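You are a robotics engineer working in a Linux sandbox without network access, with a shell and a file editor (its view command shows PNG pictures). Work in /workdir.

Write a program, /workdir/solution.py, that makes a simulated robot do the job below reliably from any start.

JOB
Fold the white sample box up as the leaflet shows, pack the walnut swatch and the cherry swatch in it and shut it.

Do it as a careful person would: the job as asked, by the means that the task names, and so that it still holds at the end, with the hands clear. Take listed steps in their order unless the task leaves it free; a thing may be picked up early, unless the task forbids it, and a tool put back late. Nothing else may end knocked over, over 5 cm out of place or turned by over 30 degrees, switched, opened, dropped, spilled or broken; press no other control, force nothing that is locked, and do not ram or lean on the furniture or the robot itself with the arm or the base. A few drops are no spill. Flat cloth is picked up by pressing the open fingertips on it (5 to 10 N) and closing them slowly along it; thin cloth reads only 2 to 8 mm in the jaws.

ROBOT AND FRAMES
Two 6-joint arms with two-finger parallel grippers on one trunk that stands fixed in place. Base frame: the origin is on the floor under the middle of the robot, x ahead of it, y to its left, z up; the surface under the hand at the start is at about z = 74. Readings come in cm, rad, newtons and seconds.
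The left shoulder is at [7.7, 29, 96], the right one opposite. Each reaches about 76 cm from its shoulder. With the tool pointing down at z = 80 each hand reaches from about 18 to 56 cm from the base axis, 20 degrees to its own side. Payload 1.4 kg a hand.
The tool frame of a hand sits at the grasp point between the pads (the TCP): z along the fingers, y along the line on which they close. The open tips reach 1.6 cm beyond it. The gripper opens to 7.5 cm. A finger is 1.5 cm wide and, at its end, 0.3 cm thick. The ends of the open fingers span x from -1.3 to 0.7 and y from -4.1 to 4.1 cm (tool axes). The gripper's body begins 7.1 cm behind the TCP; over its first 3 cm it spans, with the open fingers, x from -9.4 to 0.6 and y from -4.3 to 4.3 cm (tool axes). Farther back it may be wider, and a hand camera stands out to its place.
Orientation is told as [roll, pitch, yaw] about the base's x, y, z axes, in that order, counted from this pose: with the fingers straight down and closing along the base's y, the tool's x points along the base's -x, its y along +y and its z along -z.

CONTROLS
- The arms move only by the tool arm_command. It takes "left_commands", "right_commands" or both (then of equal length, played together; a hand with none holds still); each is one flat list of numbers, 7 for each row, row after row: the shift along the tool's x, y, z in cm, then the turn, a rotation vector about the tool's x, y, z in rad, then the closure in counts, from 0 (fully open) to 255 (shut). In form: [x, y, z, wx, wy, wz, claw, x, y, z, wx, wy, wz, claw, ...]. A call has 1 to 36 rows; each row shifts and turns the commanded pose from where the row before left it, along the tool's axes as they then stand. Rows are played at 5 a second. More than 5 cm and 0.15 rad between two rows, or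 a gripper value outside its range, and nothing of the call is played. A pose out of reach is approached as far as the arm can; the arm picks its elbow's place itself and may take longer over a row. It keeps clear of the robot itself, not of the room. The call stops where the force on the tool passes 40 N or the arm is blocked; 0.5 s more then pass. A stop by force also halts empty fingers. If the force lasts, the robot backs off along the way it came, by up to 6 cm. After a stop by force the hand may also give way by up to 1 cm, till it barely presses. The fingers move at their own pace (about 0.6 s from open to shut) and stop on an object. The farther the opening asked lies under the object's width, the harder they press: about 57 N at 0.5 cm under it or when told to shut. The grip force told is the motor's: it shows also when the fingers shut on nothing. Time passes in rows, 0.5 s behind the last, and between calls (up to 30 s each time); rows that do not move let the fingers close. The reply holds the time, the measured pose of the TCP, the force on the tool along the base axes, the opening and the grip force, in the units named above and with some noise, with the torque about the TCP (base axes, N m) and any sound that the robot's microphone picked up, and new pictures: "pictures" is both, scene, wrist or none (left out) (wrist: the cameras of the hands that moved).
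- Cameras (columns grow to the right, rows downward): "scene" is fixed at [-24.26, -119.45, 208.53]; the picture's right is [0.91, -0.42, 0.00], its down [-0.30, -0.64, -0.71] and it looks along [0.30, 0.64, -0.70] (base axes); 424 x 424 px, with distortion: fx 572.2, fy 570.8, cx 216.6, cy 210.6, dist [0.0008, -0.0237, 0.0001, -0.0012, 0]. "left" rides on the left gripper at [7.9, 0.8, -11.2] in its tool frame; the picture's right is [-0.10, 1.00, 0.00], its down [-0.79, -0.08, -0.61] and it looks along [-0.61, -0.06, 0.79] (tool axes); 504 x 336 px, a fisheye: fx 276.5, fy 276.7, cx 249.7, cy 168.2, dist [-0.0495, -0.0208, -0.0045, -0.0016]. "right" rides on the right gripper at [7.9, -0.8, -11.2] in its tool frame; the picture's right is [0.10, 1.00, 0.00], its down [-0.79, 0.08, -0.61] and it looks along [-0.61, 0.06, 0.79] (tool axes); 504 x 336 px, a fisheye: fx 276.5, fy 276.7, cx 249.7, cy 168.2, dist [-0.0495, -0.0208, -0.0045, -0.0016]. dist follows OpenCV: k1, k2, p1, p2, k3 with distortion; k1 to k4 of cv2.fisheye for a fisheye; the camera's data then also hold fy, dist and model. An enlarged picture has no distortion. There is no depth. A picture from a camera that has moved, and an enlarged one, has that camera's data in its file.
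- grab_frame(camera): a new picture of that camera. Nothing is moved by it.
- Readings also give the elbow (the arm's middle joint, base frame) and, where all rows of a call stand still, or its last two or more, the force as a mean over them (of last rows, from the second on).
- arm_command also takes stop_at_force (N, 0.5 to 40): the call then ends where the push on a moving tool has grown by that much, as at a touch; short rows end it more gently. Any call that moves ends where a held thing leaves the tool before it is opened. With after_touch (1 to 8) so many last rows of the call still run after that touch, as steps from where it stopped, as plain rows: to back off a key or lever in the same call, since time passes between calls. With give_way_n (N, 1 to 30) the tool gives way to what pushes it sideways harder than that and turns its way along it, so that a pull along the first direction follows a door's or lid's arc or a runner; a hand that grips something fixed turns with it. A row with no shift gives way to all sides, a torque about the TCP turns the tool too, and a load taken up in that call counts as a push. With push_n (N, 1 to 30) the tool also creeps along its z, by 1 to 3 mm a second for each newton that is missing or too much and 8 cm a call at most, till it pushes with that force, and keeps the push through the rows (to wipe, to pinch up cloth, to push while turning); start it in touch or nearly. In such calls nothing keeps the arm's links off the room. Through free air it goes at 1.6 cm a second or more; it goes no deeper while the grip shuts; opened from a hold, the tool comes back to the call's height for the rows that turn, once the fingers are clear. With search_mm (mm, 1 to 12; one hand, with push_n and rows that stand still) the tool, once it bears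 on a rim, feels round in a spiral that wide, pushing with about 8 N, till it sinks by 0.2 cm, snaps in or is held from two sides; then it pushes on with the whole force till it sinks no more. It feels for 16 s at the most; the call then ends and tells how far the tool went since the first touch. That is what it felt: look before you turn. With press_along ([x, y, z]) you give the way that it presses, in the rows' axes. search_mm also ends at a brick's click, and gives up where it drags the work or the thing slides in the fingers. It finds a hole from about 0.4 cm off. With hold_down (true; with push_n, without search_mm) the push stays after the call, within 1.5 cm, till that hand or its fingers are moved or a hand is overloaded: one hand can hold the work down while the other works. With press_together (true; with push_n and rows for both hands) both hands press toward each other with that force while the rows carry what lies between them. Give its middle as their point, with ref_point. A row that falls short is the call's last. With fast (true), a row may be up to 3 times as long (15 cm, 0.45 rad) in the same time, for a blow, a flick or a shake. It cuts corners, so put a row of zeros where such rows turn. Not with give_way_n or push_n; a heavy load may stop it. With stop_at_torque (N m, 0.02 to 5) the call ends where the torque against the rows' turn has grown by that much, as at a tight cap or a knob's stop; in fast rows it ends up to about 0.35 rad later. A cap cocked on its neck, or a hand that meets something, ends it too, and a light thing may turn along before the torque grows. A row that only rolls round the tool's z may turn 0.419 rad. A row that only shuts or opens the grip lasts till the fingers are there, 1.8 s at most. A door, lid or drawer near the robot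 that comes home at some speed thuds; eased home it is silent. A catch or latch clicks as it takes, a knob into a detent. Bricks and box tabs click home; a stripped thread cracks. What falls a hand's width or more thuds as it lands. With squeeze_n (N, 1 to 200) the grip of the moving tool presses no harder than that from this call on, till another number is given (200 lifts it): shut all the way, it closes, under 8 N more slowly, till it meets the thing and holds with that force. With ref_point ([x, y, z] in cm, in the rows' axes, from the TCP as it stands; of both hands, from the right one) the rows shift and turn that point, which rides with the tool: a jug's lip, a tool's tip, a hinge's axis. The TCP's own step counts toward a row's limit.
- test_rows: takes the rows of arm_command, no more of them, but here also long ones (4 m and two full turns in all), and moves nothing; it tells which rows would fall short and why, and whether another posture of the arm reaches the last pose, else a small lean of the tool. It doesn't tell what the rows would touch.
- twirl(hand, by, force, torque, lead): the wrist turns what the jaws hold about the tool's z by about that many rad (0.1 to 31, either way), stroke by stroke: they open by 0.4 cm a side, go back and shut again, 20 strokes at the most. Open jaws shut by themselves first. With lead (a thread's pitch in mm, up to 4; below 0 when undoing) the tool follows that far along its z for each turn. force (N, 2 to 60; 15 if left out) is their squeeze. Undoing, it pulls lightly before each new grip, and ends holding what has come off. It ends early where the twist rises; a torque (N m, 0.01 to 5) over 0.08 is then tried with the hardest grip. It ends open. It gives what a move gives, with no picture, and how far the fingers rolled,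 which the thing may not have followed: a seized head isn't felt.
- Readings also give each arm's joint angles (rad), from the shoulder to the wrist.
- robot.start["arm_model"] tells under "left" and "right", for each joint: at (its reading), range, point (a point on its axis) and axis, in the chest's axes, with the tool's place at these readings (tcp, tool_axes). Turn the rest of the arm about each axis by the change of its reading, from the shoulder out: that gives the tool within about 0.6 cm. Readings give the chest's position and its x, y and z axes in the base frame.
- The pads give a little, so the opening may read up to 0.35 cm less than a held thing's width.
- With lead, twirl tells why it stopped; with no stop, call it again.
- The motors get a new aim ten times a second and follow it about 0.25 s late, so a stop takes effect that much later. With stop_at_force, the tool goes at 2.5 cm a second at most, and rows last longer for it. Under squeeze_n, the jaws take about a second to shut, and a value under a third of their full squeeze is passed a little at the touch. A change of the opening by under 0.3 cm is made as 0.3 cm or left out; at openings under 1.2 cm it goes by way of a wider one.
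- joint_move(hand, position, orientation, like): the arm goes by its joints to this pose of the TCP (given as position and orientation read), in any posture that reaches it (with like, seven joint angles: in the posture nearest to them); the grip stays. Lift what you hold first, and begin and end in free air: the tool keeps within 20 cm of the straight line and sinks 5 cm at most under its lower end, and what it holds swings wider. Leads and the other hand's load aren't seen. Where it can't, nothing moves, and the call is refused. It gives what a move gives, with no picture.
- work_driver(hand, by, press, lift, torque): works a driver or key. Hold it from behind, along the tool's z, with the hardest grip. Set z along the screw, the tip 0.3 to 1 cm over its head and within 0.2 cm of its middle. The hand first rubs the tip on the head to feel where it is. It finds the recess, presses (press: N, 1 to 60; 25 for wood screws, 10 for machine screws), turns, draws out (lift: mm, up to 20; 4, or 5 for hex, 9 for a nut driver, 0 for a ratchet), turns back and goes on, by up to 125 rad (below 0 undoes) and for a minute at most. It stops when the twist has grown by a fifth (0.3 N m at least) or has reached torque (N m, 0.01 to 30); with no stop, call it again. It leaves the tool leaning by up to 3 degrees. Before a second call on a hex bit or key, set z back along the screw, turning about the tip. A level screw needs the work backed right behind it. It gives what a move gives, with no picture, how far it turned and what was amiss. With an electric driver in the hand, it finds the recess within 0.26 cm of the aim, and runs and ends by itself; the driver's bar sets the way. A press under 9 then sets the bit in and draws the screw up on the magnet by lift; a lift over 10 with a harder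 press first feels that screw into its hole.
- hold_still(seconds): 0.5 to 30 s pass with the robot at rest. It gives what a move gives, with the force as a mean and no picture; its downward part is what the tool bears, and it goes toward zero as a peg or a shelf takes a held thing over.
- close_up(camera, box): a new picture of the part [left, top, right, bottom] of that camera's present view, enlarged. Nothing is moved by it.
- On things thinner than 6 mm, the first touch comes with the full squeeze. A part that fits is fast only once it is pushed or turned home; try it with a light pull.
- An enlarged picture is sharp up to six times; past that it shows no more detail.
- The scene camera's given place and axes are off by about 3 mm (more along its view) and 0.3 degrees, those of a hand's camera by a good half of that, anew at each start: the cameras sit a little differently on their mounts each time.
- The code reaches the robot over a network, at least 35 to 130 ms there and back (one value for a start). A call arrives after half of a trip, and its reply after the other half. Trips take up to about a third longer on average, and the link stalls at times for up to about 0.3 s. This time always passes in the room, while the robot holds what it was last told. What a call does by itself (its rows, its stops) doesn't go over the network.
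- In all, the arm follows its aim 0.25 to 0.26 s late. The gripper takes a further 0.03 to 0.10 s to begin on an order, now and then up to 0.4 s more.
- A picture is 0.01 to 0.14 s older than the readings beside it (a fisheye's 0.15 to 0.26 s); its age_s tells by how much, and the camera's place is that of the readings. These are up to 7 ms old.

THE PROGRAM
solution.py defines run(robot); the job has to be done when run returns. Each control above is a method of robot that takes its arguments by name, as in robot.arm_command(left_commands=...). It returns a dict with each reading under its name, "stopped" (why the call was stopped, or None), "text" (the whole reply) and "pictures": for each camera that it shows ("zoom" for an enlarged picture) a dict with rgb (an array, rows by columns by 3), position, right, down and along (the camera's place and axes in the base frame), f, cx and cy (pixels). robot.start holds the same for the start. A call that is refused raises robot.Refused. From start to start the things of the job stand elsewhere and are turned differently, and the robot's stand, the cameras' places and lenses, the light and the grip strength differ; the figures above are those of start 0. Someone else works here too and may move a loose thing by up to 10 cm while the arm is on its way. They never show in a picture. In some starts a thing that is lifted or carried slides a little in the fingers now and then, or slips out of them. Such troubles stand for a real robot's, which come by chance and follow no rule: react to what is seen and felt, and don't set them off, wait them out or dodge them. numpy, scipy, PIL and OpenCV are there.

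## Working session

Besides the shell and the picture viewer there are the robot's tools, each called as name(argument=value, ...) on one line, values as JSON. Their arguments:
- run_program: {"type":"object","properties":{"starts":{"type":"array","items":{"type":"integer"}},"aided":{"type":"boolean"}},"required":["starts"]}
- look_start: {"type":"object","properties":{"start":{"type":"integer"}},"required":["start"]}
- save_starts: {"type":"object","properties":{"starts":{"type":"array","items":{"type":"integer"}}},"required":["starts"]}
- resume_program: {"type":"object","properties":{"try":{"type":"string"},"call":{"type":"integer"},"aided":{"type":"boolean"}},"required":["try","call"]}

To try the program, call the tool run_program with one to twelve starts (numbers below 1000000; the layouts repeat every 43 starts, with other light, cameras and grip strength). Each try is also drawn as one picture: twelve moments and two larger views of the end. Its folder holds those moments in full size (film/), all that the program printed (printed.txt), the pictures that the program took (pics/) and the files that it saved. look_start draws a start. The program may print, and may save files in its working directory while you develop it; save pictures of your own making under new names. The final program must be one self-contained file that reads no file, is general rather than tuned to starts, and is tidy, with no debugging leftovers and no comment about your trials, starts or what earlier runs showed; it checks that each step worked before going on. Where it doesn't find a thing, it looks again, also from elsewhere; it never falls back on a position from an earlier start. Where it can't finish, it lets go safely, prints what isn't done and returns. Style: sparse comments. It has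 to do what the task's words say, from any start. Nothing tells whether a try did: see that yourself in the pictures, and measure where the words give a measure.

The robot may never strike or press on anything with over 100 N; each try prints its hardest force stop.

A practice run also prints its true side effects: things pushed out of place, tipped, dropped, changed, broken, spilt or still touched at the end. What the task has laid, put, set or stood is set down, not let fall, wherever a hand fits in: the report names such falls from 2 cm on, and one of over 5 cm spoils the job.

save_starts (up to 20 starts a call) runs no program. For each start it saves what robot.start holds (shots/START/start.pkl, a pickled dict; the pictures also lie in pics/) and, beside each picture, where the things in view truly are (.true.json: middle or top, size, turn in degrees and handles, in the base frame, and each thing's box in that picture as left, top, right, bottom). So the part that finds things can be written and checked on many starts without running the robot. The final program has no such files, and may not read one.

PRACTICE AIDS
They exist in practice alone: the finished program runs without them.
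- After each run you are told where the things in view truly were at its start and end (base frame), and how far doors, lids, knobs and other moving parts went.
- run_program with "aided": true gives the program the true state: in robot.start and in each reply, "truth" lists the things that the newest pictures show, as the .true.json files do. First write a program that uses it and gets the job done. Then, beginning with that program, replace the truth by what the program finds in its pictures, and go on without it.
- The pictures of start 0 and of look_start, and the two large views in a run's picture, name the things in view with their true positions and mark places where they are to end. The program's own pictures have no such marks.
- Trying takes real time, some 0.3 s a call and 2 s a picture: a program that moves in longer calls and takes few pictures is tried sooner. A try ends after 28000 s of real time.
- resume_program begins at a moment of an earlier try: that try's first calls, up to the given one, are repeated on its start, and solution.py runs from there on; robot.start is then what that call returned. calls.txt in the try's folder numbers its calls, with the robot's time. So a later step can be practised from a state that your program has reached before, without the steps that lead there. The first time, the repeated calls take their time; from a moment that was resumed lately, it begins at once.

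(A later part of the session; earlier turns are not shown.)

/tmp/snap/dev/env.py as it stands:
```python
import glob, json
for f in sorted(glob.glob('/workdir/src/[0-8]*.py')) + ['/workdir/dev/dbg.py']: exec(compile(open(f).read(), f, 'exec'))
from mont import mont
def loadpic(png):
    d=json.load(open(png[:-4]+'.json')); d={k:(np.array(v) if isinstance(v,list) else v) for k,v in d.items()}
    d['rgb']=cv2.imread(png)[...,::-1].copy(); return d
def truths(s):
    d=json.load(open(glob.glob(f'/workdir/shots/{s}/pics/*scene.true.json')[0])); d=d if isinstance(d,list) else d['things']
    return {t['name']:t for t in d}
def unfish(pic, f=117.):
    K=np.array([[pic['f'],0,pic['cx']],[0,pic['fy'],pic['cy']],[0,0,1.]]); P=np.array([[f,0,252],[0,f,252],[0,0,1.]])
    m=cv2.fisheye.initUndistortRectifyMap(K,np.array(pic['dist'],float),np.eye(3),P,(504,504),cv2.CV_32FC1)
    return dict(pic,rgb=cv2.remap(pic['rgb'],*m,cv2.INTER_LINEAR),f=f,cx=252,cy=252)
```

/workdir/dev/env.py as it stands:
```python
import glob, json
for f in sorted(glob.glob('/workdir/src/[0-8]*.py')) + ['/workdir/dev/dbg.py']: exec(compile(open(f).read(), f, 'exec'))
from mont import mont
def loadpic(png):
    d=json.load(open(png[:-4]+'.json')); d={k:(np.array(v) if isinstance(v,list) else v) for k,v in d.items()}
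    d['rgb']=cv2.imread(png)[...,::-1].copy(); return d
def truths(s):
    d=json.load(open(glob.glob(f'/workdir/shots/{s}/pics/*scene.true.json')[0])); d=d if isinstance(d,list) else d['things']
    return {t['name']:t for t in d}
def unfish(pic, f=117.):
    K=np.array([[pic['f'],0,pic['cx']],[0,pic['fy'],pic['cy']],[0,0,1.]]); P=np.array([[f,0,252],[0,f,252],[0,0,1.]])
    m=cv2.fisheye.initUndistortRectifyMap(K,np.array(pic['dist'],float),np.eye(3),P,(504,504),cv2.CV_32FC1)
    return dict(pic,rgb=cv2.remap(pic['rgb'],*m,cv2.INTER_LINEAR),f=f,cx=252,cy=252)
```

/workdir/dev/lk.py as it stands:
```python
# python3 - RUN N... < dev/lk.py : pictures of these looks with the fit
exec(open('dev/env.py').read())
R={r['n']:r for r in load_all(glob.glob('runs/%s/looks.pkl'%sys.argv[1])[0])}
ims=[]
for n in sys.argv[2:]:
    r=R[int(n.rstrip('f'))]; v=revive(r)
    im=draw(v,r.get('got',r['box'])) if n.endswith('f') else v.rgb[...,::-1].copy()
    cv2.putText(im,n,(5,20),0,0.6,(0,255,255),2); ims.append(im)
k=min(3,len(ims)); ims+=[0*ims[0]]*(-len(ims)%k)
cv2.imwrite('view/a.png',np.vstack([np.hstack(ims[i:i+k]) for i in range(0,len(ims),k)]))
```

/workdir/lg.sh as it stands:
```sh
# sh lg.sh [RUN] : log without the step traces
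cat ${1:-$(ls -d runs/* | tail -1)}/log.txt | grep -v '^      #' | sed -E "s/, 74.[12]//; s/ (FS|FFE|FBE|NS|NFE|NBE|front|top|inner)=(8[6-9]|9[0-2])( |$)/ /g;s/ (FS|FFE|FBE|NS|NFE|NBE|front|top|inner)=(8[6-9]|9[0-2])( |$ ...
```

```bash
cd /workdir && python3 - 067_start4 614f 617f 396f 703f 706f 728f < dev/lk.py; awk '/^#594 SWING/,/^#617/' runs/067_start4/log.txt | cut -c1-190;  awk '/^#660 SHUT/,/^#710 =/' runs/067_start4/log.txt | cut -c1-190; awk '/^#728 SHUT/,/^#774 =/' runs/067_start4/log.txt | cut -c1-190
```

```text
#594 SWING back wall: left (-3, -90, 55, False) merit 1.02 help (('base', 0, -2), 14, 0.0, 90, 20, 90)
  #596 look r 175/24 err(-0.5 0.4 0) top=21/89 inner=113/90 FFE=85/90
  #600 look l 200/94 err(-0.5 0.3 0) top=23/89 inner=115/90 FFE=85/90
      #602 l at [-3.2 25.8  1.4] lag [ 0.2 -0.1  0.5] F [ 1. -0.  0.] ff [0. 0. 0.] w0.0 back=14 lid=-1 (36.3, -9.9, -12.0)
      #603 l at [-2.9 24.2  5.9] lag [-0.1  0.1  0. ] F [0. 0. 1.] ff [ 0. -0.  0.] w0.0 lid=1 (36.3, -9.9, -12.0)
      #604 l at [-2.8 21.5 10.2] lag [-0.2  0.1  0.1] F [ 0. -0.  1.] ff [ 0. -1.  1.] w0.0 back=35 lid=5 (36.3, -9.9, -12.0)
      #605 l at [-2.9 18.  13.4] lag [-0.1  0.2  0.1] F [ 0. -0.  0.] ff [ 0. -1.  1.] w0.0 back=48 lid=8 (36.3, -9.9, -12.0)
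      #606 l at [-3.1 14.4 15.3] lag [ 0.1 -0.   0.4] F [ 0. -1.  1.] ff [ 0. -1.  0.] w0.0 back=60 lid=10 (36.3, -9.9, -12.0)
      #607 l at [-3.1 10.3 16.4] lag [ 0.1 -0.   0.3] F [ 0. -0.  1.] ff [ 0. -1.  0.] w0.0 back=76 NBE=89 (36.3, -9.9, -12.0)
      #608 l at [-2.9  6.6 17.4] lag [-0.1 -0.5 -0.7] F [ 0. -3. -2.] ff [ 0. -1. -0.] w0.0 back=89 lid=8 tuck=35 (36.3, -9.9, -12.0)
  #613 look l 227/120 err(-0.4 0.0 -0) top=23/89 inner=115/90 lid=3/0 FFE=85/90 tuck=52/42
  #614 NARROW 166/66 m0.2 back [11. 35.] [11. 34.] true [33.  0.] eye [-4. 31. 22.]
  #616 look l 250/116 err(-0.5 -0.1 -0) top=24/89 inner=114/90 lid=5/0 FFE=85/90 tuck=52/42
  #617 NARROW 243/99 m2.2 back [14. 29.] [14. 29.] true [33.  0.] eye [ 7. 30. 21.]
#617 = t=1079 front=89 top=89 inner=90 back=33 tuck=42 FS=90 FFE=90 FBE=90 FW=94 NS=90 NFE=90 NBE=86 NW=90 (36.3, -9.9, 74.1, -12.0, 0) | est err(-0.5 -0.1 0) back=14/33 top=24/89 inner=114/
#660 SHUT lid: left (0, -30, 55, True) merit 1.30 help (0, -1, 0)
  #662 look r 199/64 err(-0.4 0.2 -0) back=11/33 top=25/89 inner=114/90 lid=30/0 FFE=85/90 tuck=51/42
  #667 look l 241/138 err(-0.6 -0.1 0) back=13/33 top=25/89 inner=114/90 lid=31/0 FFE=85/90 tuck=53/43
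      #669 l at [ 0.  22.   8.5] lag [-0.   0.   0.5] F [1. 0. 1.] ff [0. 0. 0.] w0.0 back=35 NBE=86 lid=0 tuck=43 (36.3, -9.9, -12.0)
      #670 l at [ 0.2 18.  13.4] lag [-0.2  0.1  0.2] F [ 0. -0. -0.] ff [ 0. -0.  0.] w0.0 back=55 lid=2 (36.3, -9.9, -12.0)
      #671 l at [ 0.  14.3 15.6] lag [-0.   0.2  0. ] F [0. 0. 0.] ff [-0. -1.  0.] w0.0 back=68 lid=4 (36.2, -10.0, -12.0)
      #672 l at [-0.4 10.5 16.2] lag [0.4 0.1 0.5] F [0. 0. 0.] ff [-0. -1.  0.] w0.0 back=79 lid=6 (36.1, -10.3, -12.0)
      #673 l at [-0.   6.5 17.2] lag [ 0.   0.1 -0.4] F [ 0. -0. -1.] ff [-0. -1. -0.] w0.0 back=90 lid=9 (36.1, -10.3, -12.0)
      #674 l at [ 0.4  4.3 15.7] lag [-0.4 -0.3 -0.4] F [ 0. -2. -2.] ff [-0. -1. -1.] w0.0 lid=21 (36.1, -10.3, -12.0)
      #675 l at [ 0.4  2.  14.1] lag [-0.4  0.5 -1.2] F [ 0. -2. -2.] ff [ 0. -1. -1.] w0.0 lid=34 (36.2, -10.3, -12.0)
      #676 l at [ 0.4  1.2 11.4] lag [-0.4  0.5 -0.9] F [-0. -1. -3.] ff [ 0. -1. -1.] w0.0 NBE=90 lid=48 (36.2, -10.3, -12.0)
      #677 l at [0.1 0.8 9.2] lag [-0.1  0.4 -0.7] F [ 0. -1. -3.] ff [ 0. -1. -2.] w0.0 lid=61 (36.2, -10.3, -12.0)
  #679 look r 113/9 err(-0.5 0.1 1) NBE=85/90 top=25/89 inner=114/90 FFE=85/90 tuck=49/43
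      #684 r at [ 0.2 -8.  10.9] lag [-0.2  0.  -0.2] F [-0.  0. -1.] ff [-0.  0. -1.] w7.5 tuck=47 (36.1, -10.3, -12.0)
      #685 r at [ 0.2 -8.   9. ] lag [-0.2 -0.3 -0. ] F [-0.  0. -1.] ff [-0.  1. -1.] w7.5 lid=67 tuck=58 (36.1, -10.2, -12.0)
      #689 r at [ 0.1 -7.9  8.8] lag [-0.1 -0.2 -0.2] F [-0.  1. -1.] ff [-0.  2. -1.] w7.5 tuck=66 (36.1, -10.5, -12.0)
      #689 l at [-0.   8.5  3.7] lag [ 0.   0.  -0.2] F [ 1. -3. -1.] ff [ 0. -2.  0.] w0.0  (36.1, -10.5, -12.0)
      #690 r at [ 0.1 -7.8  8.4] lag [-0.1 -0.1 -0.1] F [-0.  2. -1.] ff [ 0.  3. -1.] w7.5 tuck=74 (36.1, -10.5, -12.0)
      #690 l at [0.1 8.4 3.8] lag [-0.1  0.1 -0.3] F [ 1. -4. -2.] ff [ 0. -3.  0.] w0.0  (36.1, -10.5, -12.0)
      #691 r at [ 0.1 -7.4  7.9] lag [-0.1 -0.1 -0.1] F [-0.  3. -1.] ff [ 0.  4. -1.] w7.5 tuck=86 (36.1, -10.6, -12.0)
      #691 l at [0.1 8.4 3.8] lag [-0.1  0.1 -0.3] F [ 1. -5. -2.] ff [-0. -4.  0.] w0.0  (36.1, -10.6, -12.0)
      #692 r at [ 0.1 -6.9  7.5] lag [-0.1 -0.2  0. ] F [-0.  4. -1.] ff [ 0.  5. -2.] w7.5 lid=68 tuck=100 (36.1, -10.6, -12.0)
      #692 l at [0.1 8.3 3.7] lag [-0.1  0.2 -0.2] F [ 1. -6. -2.] ff [-0. -5. -0.] w0.0  (36.1, -10.6, -12.0)
      #693 r at [ 0.  -6.4  7.3] lag [-0.  -0.3 -0. ] F [-0.  4. -0.] ff [ 0.  6. -2.] w7.5 tuck=112 (36.1, -10.6, -12.0)
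      #693 l at [0.1 8.3 3.7] lag [-0.1  0.2 -0.2] F [ 1. -6. -2.] ff [ 0. -6.  0.] w0.0  (36.1, -10.6, -12.0)
      #694 r at [ 0.1 -6.   7.2] lag [-0.1 -0.4 -0. ] F [-0.  5. -0.] ff [ 0.  6. -2.] w7.5 tuck=121 (36.1, -10.6, -12.0)
      #694 l at [0.1 8.3 3.7] lag [-0.1  0.2 -0.2] F [ 1. -7. -1.] ff [-0. -6. -0.] w0.0  (36.1, -10.6, -12.0)
      #695 r at [ 0.1 -6.2  6.5] lag [-0.1 -0.4 -0.2] F [-0.  5. -3.] ff [ 0.  6. -2.] w7.5 lid=72 tuck=122 (36.1, -10.6, -12.0)
      #695 l at [0.1 8.3 3.7] lag [-0.1  0.2 -0.2] F [ 1. -7. -1.] ff [-0. -6.  0.] w0.0  (36.1, -10.6, -12.0)
      #696 r at [ 0.1 -6.6  4.9] lag [-0.1 -0.3  0.2] F [-0.  4. -2.] ff [ 0.  6. -4.] w7.5 lid=78 tuck=116 (36.1, -10.6, -12.0)
      #696 l at [0.1 8.3 3.7] lag [-0.1  0.2 -0.2] F [ 1. -6. -1.] ff [-0. -6. -0.] w0.0  (36.1, -10.6, -12.0)
      #697 r at [-0.1 -7.4  4.7] lag [0.1 0.6 0.5] F [-0.  1.  0.] ff [-0. -0. -3.] w7.5 back=88 lid=80 tuck=94 (36.1, -10.6, -12.0)
      #697 l at [-0.   8.4  3.6] lag [ 0.   0.1 -0.1] F [ 0. -0.  0.] ff [-0.  0.  0.] w0.0  (36.1, -10.6, -12.0)
  #702 look l 163/150 UNSOUND err(-0.4 0.3 1) back=88/65 NBE=85/88 top=25/89 inner=114/90 lid=92/52 FFE=85/90 tuck=87/64
  #703 NARROW 124/33 m0.6 back [66. 50. 90.] [67. 50. 90.] true [65. 52. 64.] eye [-13.  16.  21.]
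  #705 look l 8/88 UNSOUND err(-1.8 -1.5 23) back=33/48 top=25/89 inner=114/90 lid=34/58 FFE=85/90 tuck=62/80
  #706 NARROW 1/76 UNSOUND m1.6 back [38. 84. 90.] [37. 84. 90.] true [48. 58. 80.] eye [ 9. 20. 22.]
  #709 look r 26/256 UNSOUND err(-1.8 -1.5 22) back=91/48 top=25/89 inner=114/90 lid=86/41 FFE=85/90 tuck=90/65
  #710 NARROW 25/278 UNSOUND m2.0 back [67. 50.  3.] [70. 52.  3.] true [48. 41. 65.] eye [-11.  -8.  26.]
#710 = t=1226 front=89 top=89 inner=90 back=48 lid=41 tuck=65 FS=90 FFE=90 FBE=90 FW=94 NS=90 NFE=90 NBE=86 NW=90 (36.7, -9.9, 74.1, -30.0, 0) | est err(-1.7 -1.6 22) back=67/48 top=25/89 in
#728 SHUT lid: left (-3, 0, 48, True) merit 0.41 help (0, -1, -14)
  #730 look r 146/129 UNSOUND err(0.2 1.2 1) back=30/38 top=24/89 inner=114/90 lid=54/39 FFE=84/90 tuck=58/65
  #737 look l 117/26 err(-0.2 0.4 1) back=29/38 top=24/88 inner=114/91 lid=52/39 FFE=85/90 tuck=58/65
      #739 l at [-2.9 14.5 13.6] lag [-0.1  0.   0.7] F [0. 0. 1.] ff [0. 0. 0.] w0.0 back=39 NBE=86 lid=39 tuck=65 (37.3, -8.7, -28.0)
      #740 l at [-2.8  9.  16.8] lag [-0.2  0.2  0.1] F [ 1. -0. -1.] ff [-0. -0. -0.] w0.0 back=55 lid=44 (37.3, -8.7, -28.0)
      #741 l at [-2.9  6.4 16.6] lag [-0.1  0.2  0.1] F [ 0. -0. -1.] ff [ 0. -1. -0.] w0.0 lid=49 (37.3, -8.7, -28.0)
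      #742 l at [-3.   4.5 15.9] lag [-0.   0.3  0.1] F [ 0. -0. -1.] ff [-0. -1. -0.] w0.0 NBE=88 lid=52 (37.3, -8.6, -28.0)
      #743 l at [-3.   3.2 14.9] lag [ 0.   0.2 -0.4] F [ 1. -1. -1.] ff [-0. -1. -1.] w0.0 lid=57 (37.3, -8.6, -28.0)
      #744 l at [-2.8  2.6 14.2] lag [-0.2 -0.1 -1.3] F [ 1. -3. -4.] ff [ 0. -1. -1.] w0.0 NBE=90 lid=59 (37.3, -8.7, -28.0)
      #745 l at [-2.7  2.3 14.1] lag [-0.3 -0.4 -2.7] F [  3.  -7. -10.] ff [-0. -1. -1.] w0.0 NBE=93 (37.4, -8.8, -28.0)
      #746 l at [-2.4  1.6 13.9] lag [-0.6  0.  -4.2] F [  5. -10. -15.] ff [-0. -1. -1.] w0.0 NBE=98 NW=88 FW=92 (37.4, -9.1, -28.0)
      #747 l at [-3.8  0.3  6.4] lag [0.8 0.9 2.1] F [ 1.  1. -4.] ff [ 0. -1. -2.] w0.0 back=90 NBE=90 lid=83 NW=90 tuck=59 FW=93 (37.1, -8.3, -28.0)
  #749 look r 130/14 err(-0.2 0.6 -0) back=99/89 NBE=86/90 top=24/88 inner=114/91 lid=74/84 FFE=85/90
      #755 r at [ 0.5 -8.4  7.1] lag [-0.5 -0.2 -0.2] F [-1.  0. -2.] ff [-0.  0. -1.] w7.5 lid=84 tuck=55 (37.1, -8.2, -28.0)
      #756 r at [-0.3 -8.4  7.7] lag [0.3 0.3 1. ] F [ 1. -0.  5.] ff [ 0.  1. -1.] w7.5  (37.1, -8.2, -28.0)
      #760 r at [-0.1 -8.1  7.9] lag [0.1 0.1 0.6] F [1. 0. 2.] ff [ 0.  2. -1.] w7.5 back=85 FBE=89 lid=76 tuck=68 (37.0, -8.4, -27.0)
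      #760 l at [-3.1  8.2  3.6] lag [ 0.1  0.3 -0.1] F [ 1. -1. -1.] ff [-0. -2.  0.] w0.0  (37.0, -8.4, -27.0)
      #761 r at [-0.1 -7.7  7.9] lag [ 0.1 -0.   0.2] F [1. 1. 2.] ff [ 0.  3. -1.] w7.5 lid=75 tuck=77 (37.0, -8.4, -27.0)
      #761 l at [-2.9  8.2  3.4] lag [-0.1  0.3  0.1] F [ 0. -2. -0.] ff [ 0. -3.  0.] w0.0  (37.0, -8.4, -27.0)
      #762 r at [ 0.2 -7.1  8.1] lag [-0.2 -0.3 -0.3] F [ 0.  3. -1.] ff [ 0.  4. -1.] w7.5 lid=74 tuck=91 (37.1, -8.4, -26.0)
      #762 l at [-3.1  8.2  3.4] lag [0.1 0.3 0.1] F [ 0. -3. -1.] ff [ 0. -4.  0.] w0.0  (37.1, -8.4, -26.0)
      #763 r at [ 0.3 -6.7  7.7] lag [-0.3 -0.4 -0.2] F [-0.  3. -1.] ff [ 0.  5. -2.] w7.5 tuck=106 (37.2, -8.4, -25.0)
      #763 l at [-3.2  8.1  3.3] lag [0.2 0.4 0.2] F [ 0. -3. -0.] ff [ 0. -5.  0.] w0.0  (37.2, -8.4, -25.0)
      #764 r at [ 0.3 -6.4  7.3] lag [-0.3 -0.3 -0. ] F [-0.  4. -1.] ff [ 0.  6. -2.] w7.5 lid=76 tuck=116 (37.2, -8.4, -25.0)
      #764 l at [-3.1  8.2  3.4] lag [0.1 0.3 0.1] F [ 0. -4. -0.] ff [ 0. -6.  0.] w0.0  (37.2, -8.4, -25.0)
      #765 r at [ 0.3 -6.3  7.3] lag [-0.3 -0.1 -0.1] F [-1.  5. -2.] ff [-0.  6. -2.] w7.5 tuck=120 (37.2, -8.4, -25.0)
      #765 l at [-3.2  8.2  3.4] lag [0.2 0.3 0.1] F [ 0. -5. -0.] ff [-0. -6.  0.] w0.0  (37.2, -8.4, -25.0)
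      #766 r at [ 0.2 -6.5  6.6] lag [-0.2 -0.2 -0.2] F [-1.  6. -3.] ff [-0.  6. -2.] w7.5 lid=78 (37.2, -8.4, -25.0)
      #766 l at [-3.2  8.2  3.4] lag [0.2 0.3 0.1] F [ 0. -5. -0.] ff [ 0. -6.  0.] w0.0  (37.2, -8.4, -25.0)
      #767 r at [ 0.2 -6.7  4.7] lag [-0.2 -0.1  0.4] F [-0.  5. -2.] ff [-0.  6. -4.] w7.5 back=86 lid=85 tuck=113 (37.2, -8.1, -24.0)
      #767 l at [-3.2  8.4  3.2] lag [0.2 0.1 0.3] F [ 1. -5.  0.] ff [ 0. -6.  0.] w0.0  (37.2, -8.1, -24.0)
      #768 r at [ 0.2 -7.4  4.5] lag [-0.2  0.6  0.6] F [-0.  0.  0.] ff [ 0. -0. -3.] w7.5 tuck=91 (37.2, -8.0, -24.0)
      #768 l at [-3.1  8.4  3.2] lag [0.1 0.1 0.3] F [0. 0. 1.] ff [-0.  0.  0.] w0.0  (37.2, -8.0, -24.0)
  #773 look r 239/11 err(-0.4 0.3 -1) NBE=86/89 top=24/88 inner=114/91 FFE=85/90
  #774 NARROW 229/14 m9.5 back [85. 87. 90.] [86. 86. 90.] true [87. 85. 91.] eye [-14.  -6.  26.]
#774 = t=1328 front=89 top=88 inner=91 back=87 lid=85 tuck=91 FS=90 FFE=90 FBE=89 FW=92 NS=90 NFE=90 NBE=89 NW=90 (37.1, -8.1, 74.1, -24.0, 0) | est err(-0.3 0.3 -1) NBE=86/89 top=24/88 inne
```

View /workdir/view/a.png

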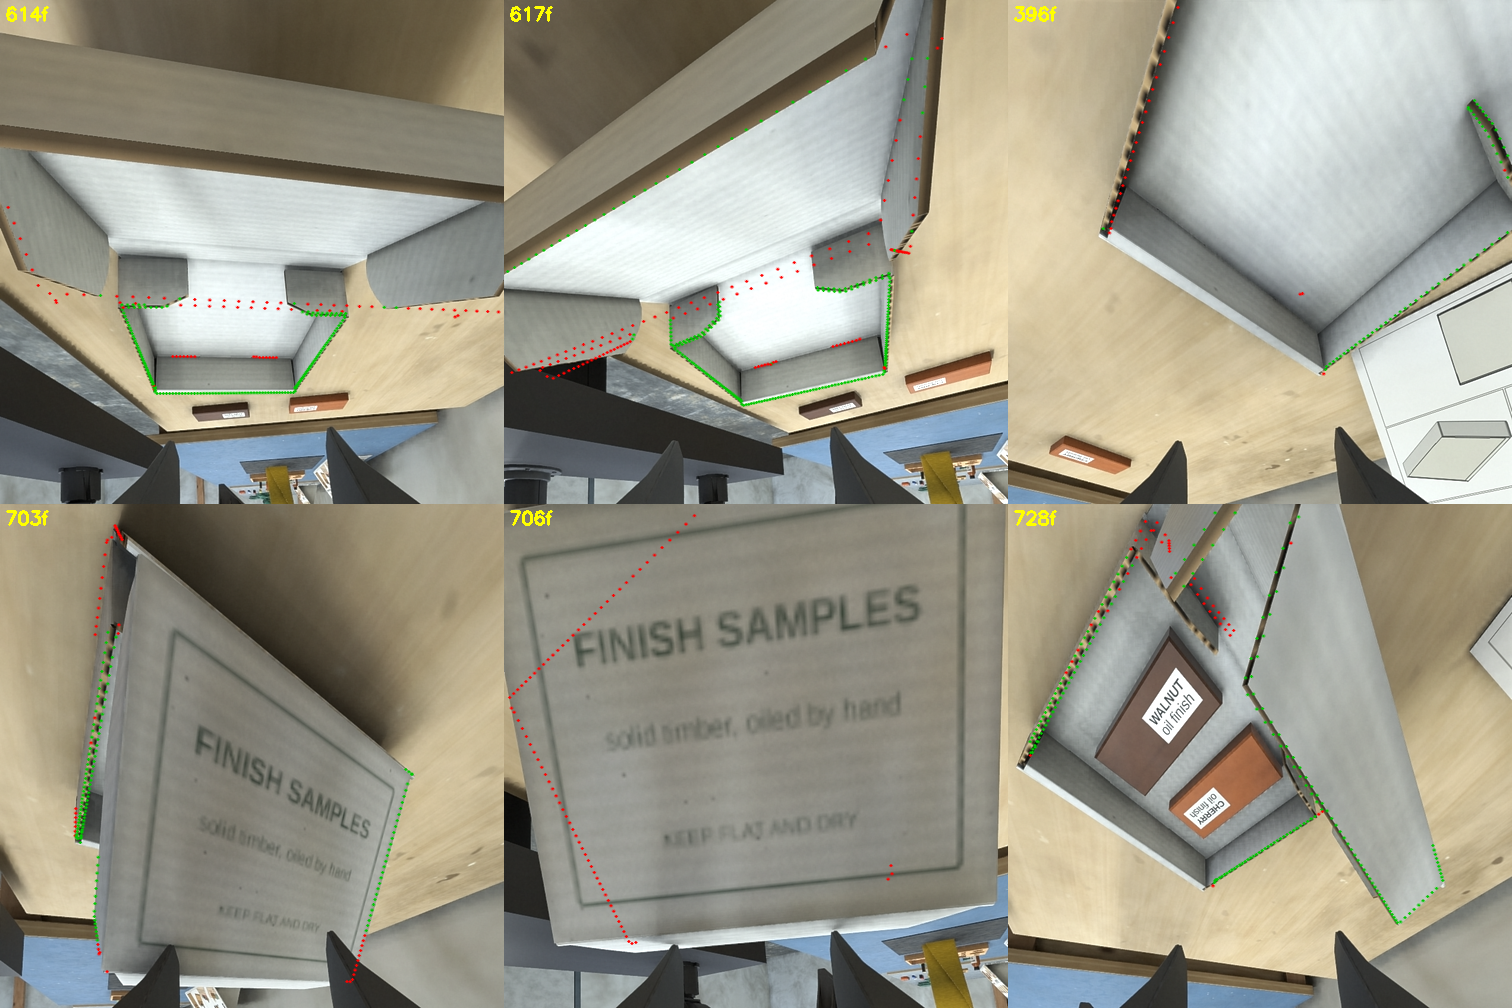

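```bash
cd /workdir && cat > lg2.sh <<'EOF'
# compact log: sh lg2.sh RUN [FROM_CALL]
sh lg.sh runs/$1 | awk -v from=${2:-0} '{ if (match($0, /#[0-9]+/)) n = substr($0, RSTART + 1, RLENGTH - 1) + 0; if (n >= from) print }' | grep -vE ' look .*[0-9] err|note \[|   to \[|   true | spot ' | sed -E 's/np.float64//g; s/ help .*//; s/\| est /|/' | cut -c1-${3:-150}
EOF
sh lg2.sh 067_start11 150 | head -60; echo; sh lg2.sh 067_start3 230;  sh lg2.sh 067_start9 230 | tail -12; sh lg2.sh 067_start1 490
```

```text
  #166 NARROW 175/37 m1.2 FS [ 88. -36. -26.] [ 87. -37. -26.] true [ 87. -38. -38.] eye [ 4.  8. 27.]
#166 = t=297 inner=11 FFE=-38 FBE=-38 NS=85 NFE=-36 NBE=-36 (36.3, 6.5, -2.0, 0) |err(-0.5 -0.7 -0) NFE=107/-36 inner=14/11 FFE=-26/-38
== ears (real 530 s, cpu 53 s)
#166 TURN_EAR far back ear: left ('far back ear', -1, 32) merit 1.50
  #196 NARROW 186/64 m1.9 FBE [90. 89.] [90. 88.] true [91. 88.] eye [ 8.  5. 29.]
#196 = t=348 inner=11 FFE=-38 NS=85 NFE=-36 NBE=-36 (36.3, 6.5, -2.0, 0) |err(-0.7 -0.3 -1) NFE=107/-36 NBE=-32/-36 FFE=-28/-38
#196 TURN_EAR far front ear: right ('far front ear', -1, 18) merit 1.50
  #222 NARROW 206/38 m3.3 FFE [92. 88.] [92. 88.] true [90. 88.] eye [ 5. -4. 29.]
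#222 = t=391 inner=11 NS=85 NFE=-36 NBE=-36 (36.4, 6.5, -2.0, 0) |err(-0.6 -0.5 -1) NFE=106/-36
#222 MOVE [35.85  6.04 -2.75] -> [39.  6. -0.]
  #222 slide [ 3.15 -0.04  0.  ] 3
  #230 slide [1.19 0.17 0.  ] 2
#238 = t=416 inner=11 NS=85 NFE=-36 NBE=-36 (40.0, 6.3, -1.0, 0) |err(-1.0 -0.2 -1) NFE=106/-36
#238 TURN_EAR near back ear: left ('near back ear', 1, 24) merit 1.15
  #266 NARROW 229/39 m3.0 NBE [88. 87.] [88. 87.] true [88. 86.] eye [-8.  4. 29.]
#266 = t=461 inner=11 NS=86 NFE=-36 (39.9, 6.3, -1.0, 0) |err(-0.4 -0.2 -0) NFE=105/-36 inner=14/11
== front (real 778 s, cpu 70 s)
#266 CARRY_OVER front wall: right (0, -1, 0) merit 0.56
  #292 NARROW 415/59 m8.3 front [47. 44. 10.] [47. 45. 10.] true [44. 40. 16.] eye [-2. -9. 30.]
#292 = t=498 front=44 top=40 inner=16 NS=84 NFE=-36 (39.9, 6.3, -1.0, 0) |err(-0.4 -0.5 -0) NFE=105/-36 top=45/40 inner=10/16
#292 ROLL_OVER front wall: right (0, -1, 14) merit 1.21
  #322 NARROW 220/5 m9.3 front [51. 71. 39.] [51. 70. 39.] true [52. 45. 63.] eye [-2. -5. 29.]
#322 = t=546 front=52 top=45 inner=63 NS=83 NFE=-36 (40.0, 6.3, -1.0, 0) |err(-0.3 -0.4 -0) NFE=102/-36 top=70/45 inner=39/63
#322 ROLL_OVER front wall: right (0, -1, 14) merit 1.21
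   !! #339 arm_command stopped in row 1 (right hand): the held thing left the tool; the commanded pose is now the measured one
  #355 NARROW 290/31 m5.2 front [56. 26. 70.] [55. 27. 71.] true [51. 23. 74.] eye [-15.  -7.  25.]
#355 = t=597 front=51 top=23 inner=74 back=8 NS=82 NFE=-36 (39.7, 6.8, -1.0, 0) |err(-0.5 -0.6 -0) NFE=102/-36 front=55/51 back=0/8 top=27/23 FFE=91/8
#355 ROLL_OVER front wall: right (0, -1, 14) merit 1.21
   !! #376 arm_command stopped in row 3 (right hand): the held thing left the tool; the commanded pose is now the measured one
  #386 look r 139/273 UNSOUND err(-0.7 -5.8 0) NFE=101/-36 front=96/14 top=80/32 inner=102/38
  #387 NARROW 162/146 UNSOUND m0.8 front [ 94.  25. 102.] [ 94.  25. 102.] true [14. 32. 38.] eye [-15.  -7.  25.]
  #390 look r 110/130 UNSOUND err(-0.6 -5.9 0) NFE=101/-36 front=92/14 top=79/32 inner=100/38
  #391 NARROW 76/57 m0.1 front [ 94.  32. 100.] [ 93.  32. 100.] true [14. 32. 38.] eye [-2. -5. 30.]
  #394 look l 65/86 UNSOUND err(-0.4 -6.2 0) NFE=102/-36 front=82/14 top=79/32 inner=100/38
  #395 NARROW 1/38 UNSOUND m10.2 front [ 94.   7. 120.] [ 94.   7. 120.] true [14. 32. 38.] eye [ 1. 17. 25.]
#395 = t=661 front=14 top=32 inner=38 NS=83 NFE=-36 (40.4, 12.3, -1.0, 0) |err(-0.6 -6.0 1) NFE=101/-36 front=93/14 inner=100/38
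#395 LOCK front wall: right (0, -1, 0) merit 1.50
#398 TROUBLE Trouble('the box is not where it was') t=676 front=14 top=32 inner=38 NS=83 NFE=-36 (40.4, 12.3, -1.0, 0)
  #405 NARROW 158/51 m0.8 front [20. 32. 35.] [18. 31. 35.] true [14. 32. 38.] eye [-3.  7. 34.]
  #408 NARROW 133/55 m2.7 front [26. 31. 30.] [25. 31. 30.] true [14. 32. 38.] eye [ 9. 11. 32.]
#408 = t=696 front=14 top=32 inner=38 NS=83 NFE=-36 (40.4, 12.3, -1.0, 0) |err(0.0 -0.1 1) NFE=102/-36 front=25/14 inner=30/38
#408 CARRY_OVER front wall: right (-2.2, -1, 28) merit 1.12
  #436 NARROW 264/82 m0.2 front [18. 33. 38.] [19. 31. 37.] true [15. 30. 40.] eye [-0. -7. 39.]
  #439 NARROW 243/77 m3.1 front [ 9. 72.  4.] [ 9. 72.  3.] true [15. 30. 40.] eye [-11. -15.  35.]
#439 = t=750 front=15 top=30 inner=40 NS=83 NFE=-36 (40.4, 14.9, -2.0, 0) |err(-0.0 -0.5 0) NFE=97/-36 front=9/15 top=72/30 inner=3/40
#439 CARRY_OVER front wall: right (0, -1, 0) merit 0.91
  #467 NARROW 340/41 m0.5 front [16. 59. 33.] [17. 58. 33.] true [25. 33. 47.] eye [-1. -5. 39.]
  #470 NARROW 348/49 m16.2 front [28. 27. 52.] [29. 26. 51.] true [25. 33. 47.] eye [-12. -13.  35.]
#470 = t=800 front=25 top=33 inner=47 NS=83 NFE=-36 (40.4, 14.9, -2.0, 0) |err(-0.2 0.0 0) NFE=97/-36 front=29/25 top=26/33 inner=51/47
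#470 CARRY_OVER front wall: right (-2.2, -1, 0) merit 0.98
  #499 NARROW 325/35 m0.6 front [24. 15. 52.] [22. 15. 53.] true [15. 30. 44.] eye [-1. -5. 39.]
  #502 NARROW 285/47 m4.4 front [19. 32. 39.] [19. 32. 38.] true [15. 30. 44.] eye [-12. -13.  34.]
#502 = t=849 front=15 top=30 inner=44 NS=83 NFE=-36 (40.4, 14.9, -2.0, 0) |err(-0.2 0.0 0) NFE=97/-36 front=19/15 inner=38/44
#502 CARRY_OVER front wall: right (2.2, -1, 0) merit 0.98
  #533 NARROW 232/27 m0.0 front [ 29.  42. 112.] [ 28.  42. 113.] true [20. 33. 47.] eye [-1. -5. 39.]
  #536 NARROW 339/57 m6.7 front [13. 71. 17.] [14. 71. 18.] true [20. 33. 47.] eye [-12. -13.  35.]
#536 = t=901 front=20 top=33 inner=47 NS=83 NFE=-36 (40.4, 14.8, -2.0, 0) |err(-0.2 -0.0 1) NFE=97/-36 front=14/20 top=71/33 inner=18/47
#536 ROLL_OVER front wall: right (-2.2, -1, 14) merit 0.94
  #567 NARROW 253/48 m2.1 front [12. 62. 17.] [13. 61. 16.] true [14. 32. 47.] eye [-15.  -7.  25.]
#567 = t=950 front=14 top=32 inner=47 NS=83 NFE=-36 (40.3, 14.3, -1.0, 0) |err(-0.5 0.0 -1) NFE=98/-36 top=61/32 inner=16/47

  #241 NARROW 278/11 m3.0 NFE [92. 88.] [93. 88.] true [90. 88.] eye [-7. -4. 29.]
#241 = t=400 inner=12 FFE=-38 FBE=-38 (41.1, -1.7, -29.0, 0) |err(0.3 -0.3 -0) 
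#241 TURN_EAR far front ear: right ('far front ear', -1, 18) merit 1.50
  #267 NARROW 411/16 m4.1 FFE [92. 87.] [92. 88.] true [90. 87.] eye [ 11. -10.  28.]
#267 = t=436 inner=12 FBE=-38 (41.1, -1.7, -29.0, 0) |err(0.1 -0.3 -0) 
#267 MOVE [ 41.19  -1.95 -29.01] -> [ 39.  -2. -15.]
  #267 slide [-2.19 -0.05  0.  ] 14
  #285 slide [-0.74 -0.09  0.  ] 6
#299 = t=486 inner=12 FBE=-38 (39.2, -2.1, -18.0, 0) |err(0.4 -0.2 -0) inner=15/12
#299 MOVE [ 39.57  -2.25 -18.13] -> [ 39.  -2. -15.]
#299 = t=486 inner=12 FBE=-38 (39.2, -2.1, -18.0, 0) |err(0.4 -0.2 -0) inner=15/12
#299 MOVE [ 39.57  -2.25 -18.13] -> [ 39.  -2. -15.]
#299 = t=486 inner=12 FBE=-38 (39.2, -2.1, -18.0, 0) |err(0.4 -0.2 -0) inner=15/12
#299 MOVE [ 39.57  -2.25 -18.13] -> [ 39.  -2. -15.]
#299 = t=486 inner=12 FBE=-38 (39.2, -2.1, -18.0, 0) |err(0.4 -0.2 -0) inner=15/12
#299 MOVE [ 39.57  -2.25 -18.13] -> [ 39.  -2. -15.]
#299 = t=486 inner=12 FBE=-38 (39.2, -2.1, -18.0, 0) |err(0.4 -0.2 -0) inner=15/12
GAVE UP in ears Trouble('the far back ear is out of reach') t=486 inner=12 FBE=-38 (39.2, -2.1, -18.0, 0)
END t=501 inner=12 FBE=-38 (39.2, -2.1, -18.0, 0)
  #272 slide [-0.77  0.19  0.  ] 5
#285 = t=455 inner=12 FS=84 FBE=-21 (40.6, -1.9, -17.0, 0) |err(-1.1 -0.3 -0) inner=16/12
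#285 MOVE [ 39.5   -2.23 -17.32] -> [ 39.  -2. -15.]
#285 = t=455 inner=12 FS=84 FBE=-21 (40.6, -1.9, -17.0, 0) |err(-1.1 -0.3 -0) inner=16/12
#285 MOVE [ 39.5   -2.23 -17.32] -> [ 39.  -2. -15.]
#285 = t=455 inner=12 FS=84 FBE=-21 (40.6, -1.9, -17.0, 0) |err(-1.1 -0.3 -0) inner=16/12
#285 MOVE [ 39.5   -2.23 -17.32] -> [ 39.  -2. -15.]
#285 = t=455 inner=12 FS=84 FBE=-21 (40.6, -1.9, -17.0, 0) |err(-1.1 -0.3 -0) inner=16/12
#285 MOVE [ 39.5   -2.23 -17.32] -> [ 39.  -2. -15.]
#285 = t=455 inner=12 FS=84 FBE=-21 (40.6, -1.9, -17.0, 0) |err(-1.1 -0.3 -0) inner=16/12
GAVE UP in ears Trouble('the far back ear is out of reach') t=455 inner=12 FS=84 FBE=-21 (40.6, -1.9, -17.0, 0)
END t=470 inner=12 FS=84 FBE=-21 (40.6, -1.9, -17.0, 0)
  #500 NARROW 296/3 m13.1 tuck [53.] [53.] true [53.] eye [-6. 29. 27.]
#500 = t=837 top=81 inner=98 tuck=53 NS=89 (39.9, -2.0, 13.0, 0) |err(-0.1 0.1 0) inner=114/98 top=36/81 FFE=86/90
#500 PINCH_UP far wing: left ('far wing', 21, 1, -14) merit 1.13
  #514 NARROW 147/0 m2.8 FW [14.] [14.] true [15.] eye [-12.   7.  18.]
#514 = t=868 top=81 inner=98 tuck=53 FW=15 (40.0, -2.0, 13.0, 0) |err(-0.4 0.2 -0) inner=115/98 top=37/81 FFE=86/90
#514 CARRY_OVER far wing: left ('far wing', 180, 21, -1, -14, (24, 24)) merit 0.91
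  #545 NARROW 233/2 m4.6 FW [93.] [92.] true [93.] eye [ 6. 12. 28.]
#545 = t=910 top=81 inner=98 tuck=53 FW=93 (40.0, -2.0, 13.0, 0) |err(-0.1 0.1 -0) inner=115/98 top=37/81 FFE=86/90
#545 MOVE [39.93 -1.88 12.95] -> [39. -6.  0.]
  #545 slide [-0.93 -4.12  0.  ] -13
  #559 slide [-0.84 -0.75  0.  ] -5
#572 = t=957 top=81 inner=98 tuck=52 FW=93 (39.8, -5.8, 3.0, 0) |err(-0.2 0.5 0) inner=115/98 top=38/81 FFE=84/90
#572 MOVE [39.6  -5.34  3.46] -> [39. -6.  0.]
#572 = t=957 top=81 inner=98 tuck=52 FW=93 (39.8, -5.8, 3.0, 0) |err(-0.2 0.5 0) inner=115/98 top=38/81 FFE=84/90
#572 MOVE [39.6  -5.34  3.46] -> [39. -6.  0.]
#572 = t=957 top=81 inner=98 tuck=52 FW=93 (39.8, -5.8, 3.0, 0) |err(-0.2 0.5 0) inner=115/98 top=38/81 FFE=84/90
#572 MOVE [39.6  -5.34  3.46] -> [39. -6.  0.]
#572 = t=957 top=81 inner=98 tuck=52 FW=93 (39.8, -5.8, 3.0, 0) |err(-0.2 0.5 0) inner=115/98 top=38/81 FFE=84/90
#572 MOVE [39.6  -5.34  3.46] -> [39. -6.  0.]
#572 = t=957 top=81 inner=98 tuck=52 FW=93 (39.8, -5.8, 3.0, 0) |err(-0.2 0.5 0) inner=115/98 top=38/81 FFE=84/90
GAVE UP in wings Trouble('the near wing is out of reach') t=957 top=81 inner=98 tuck=52 FW=93 (39.8, -5.8, 3.0, 0)
END t=996 top=81 inner=98 tuck=52 FW=93 (39.8, -5.8, 3.0, 0)
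```

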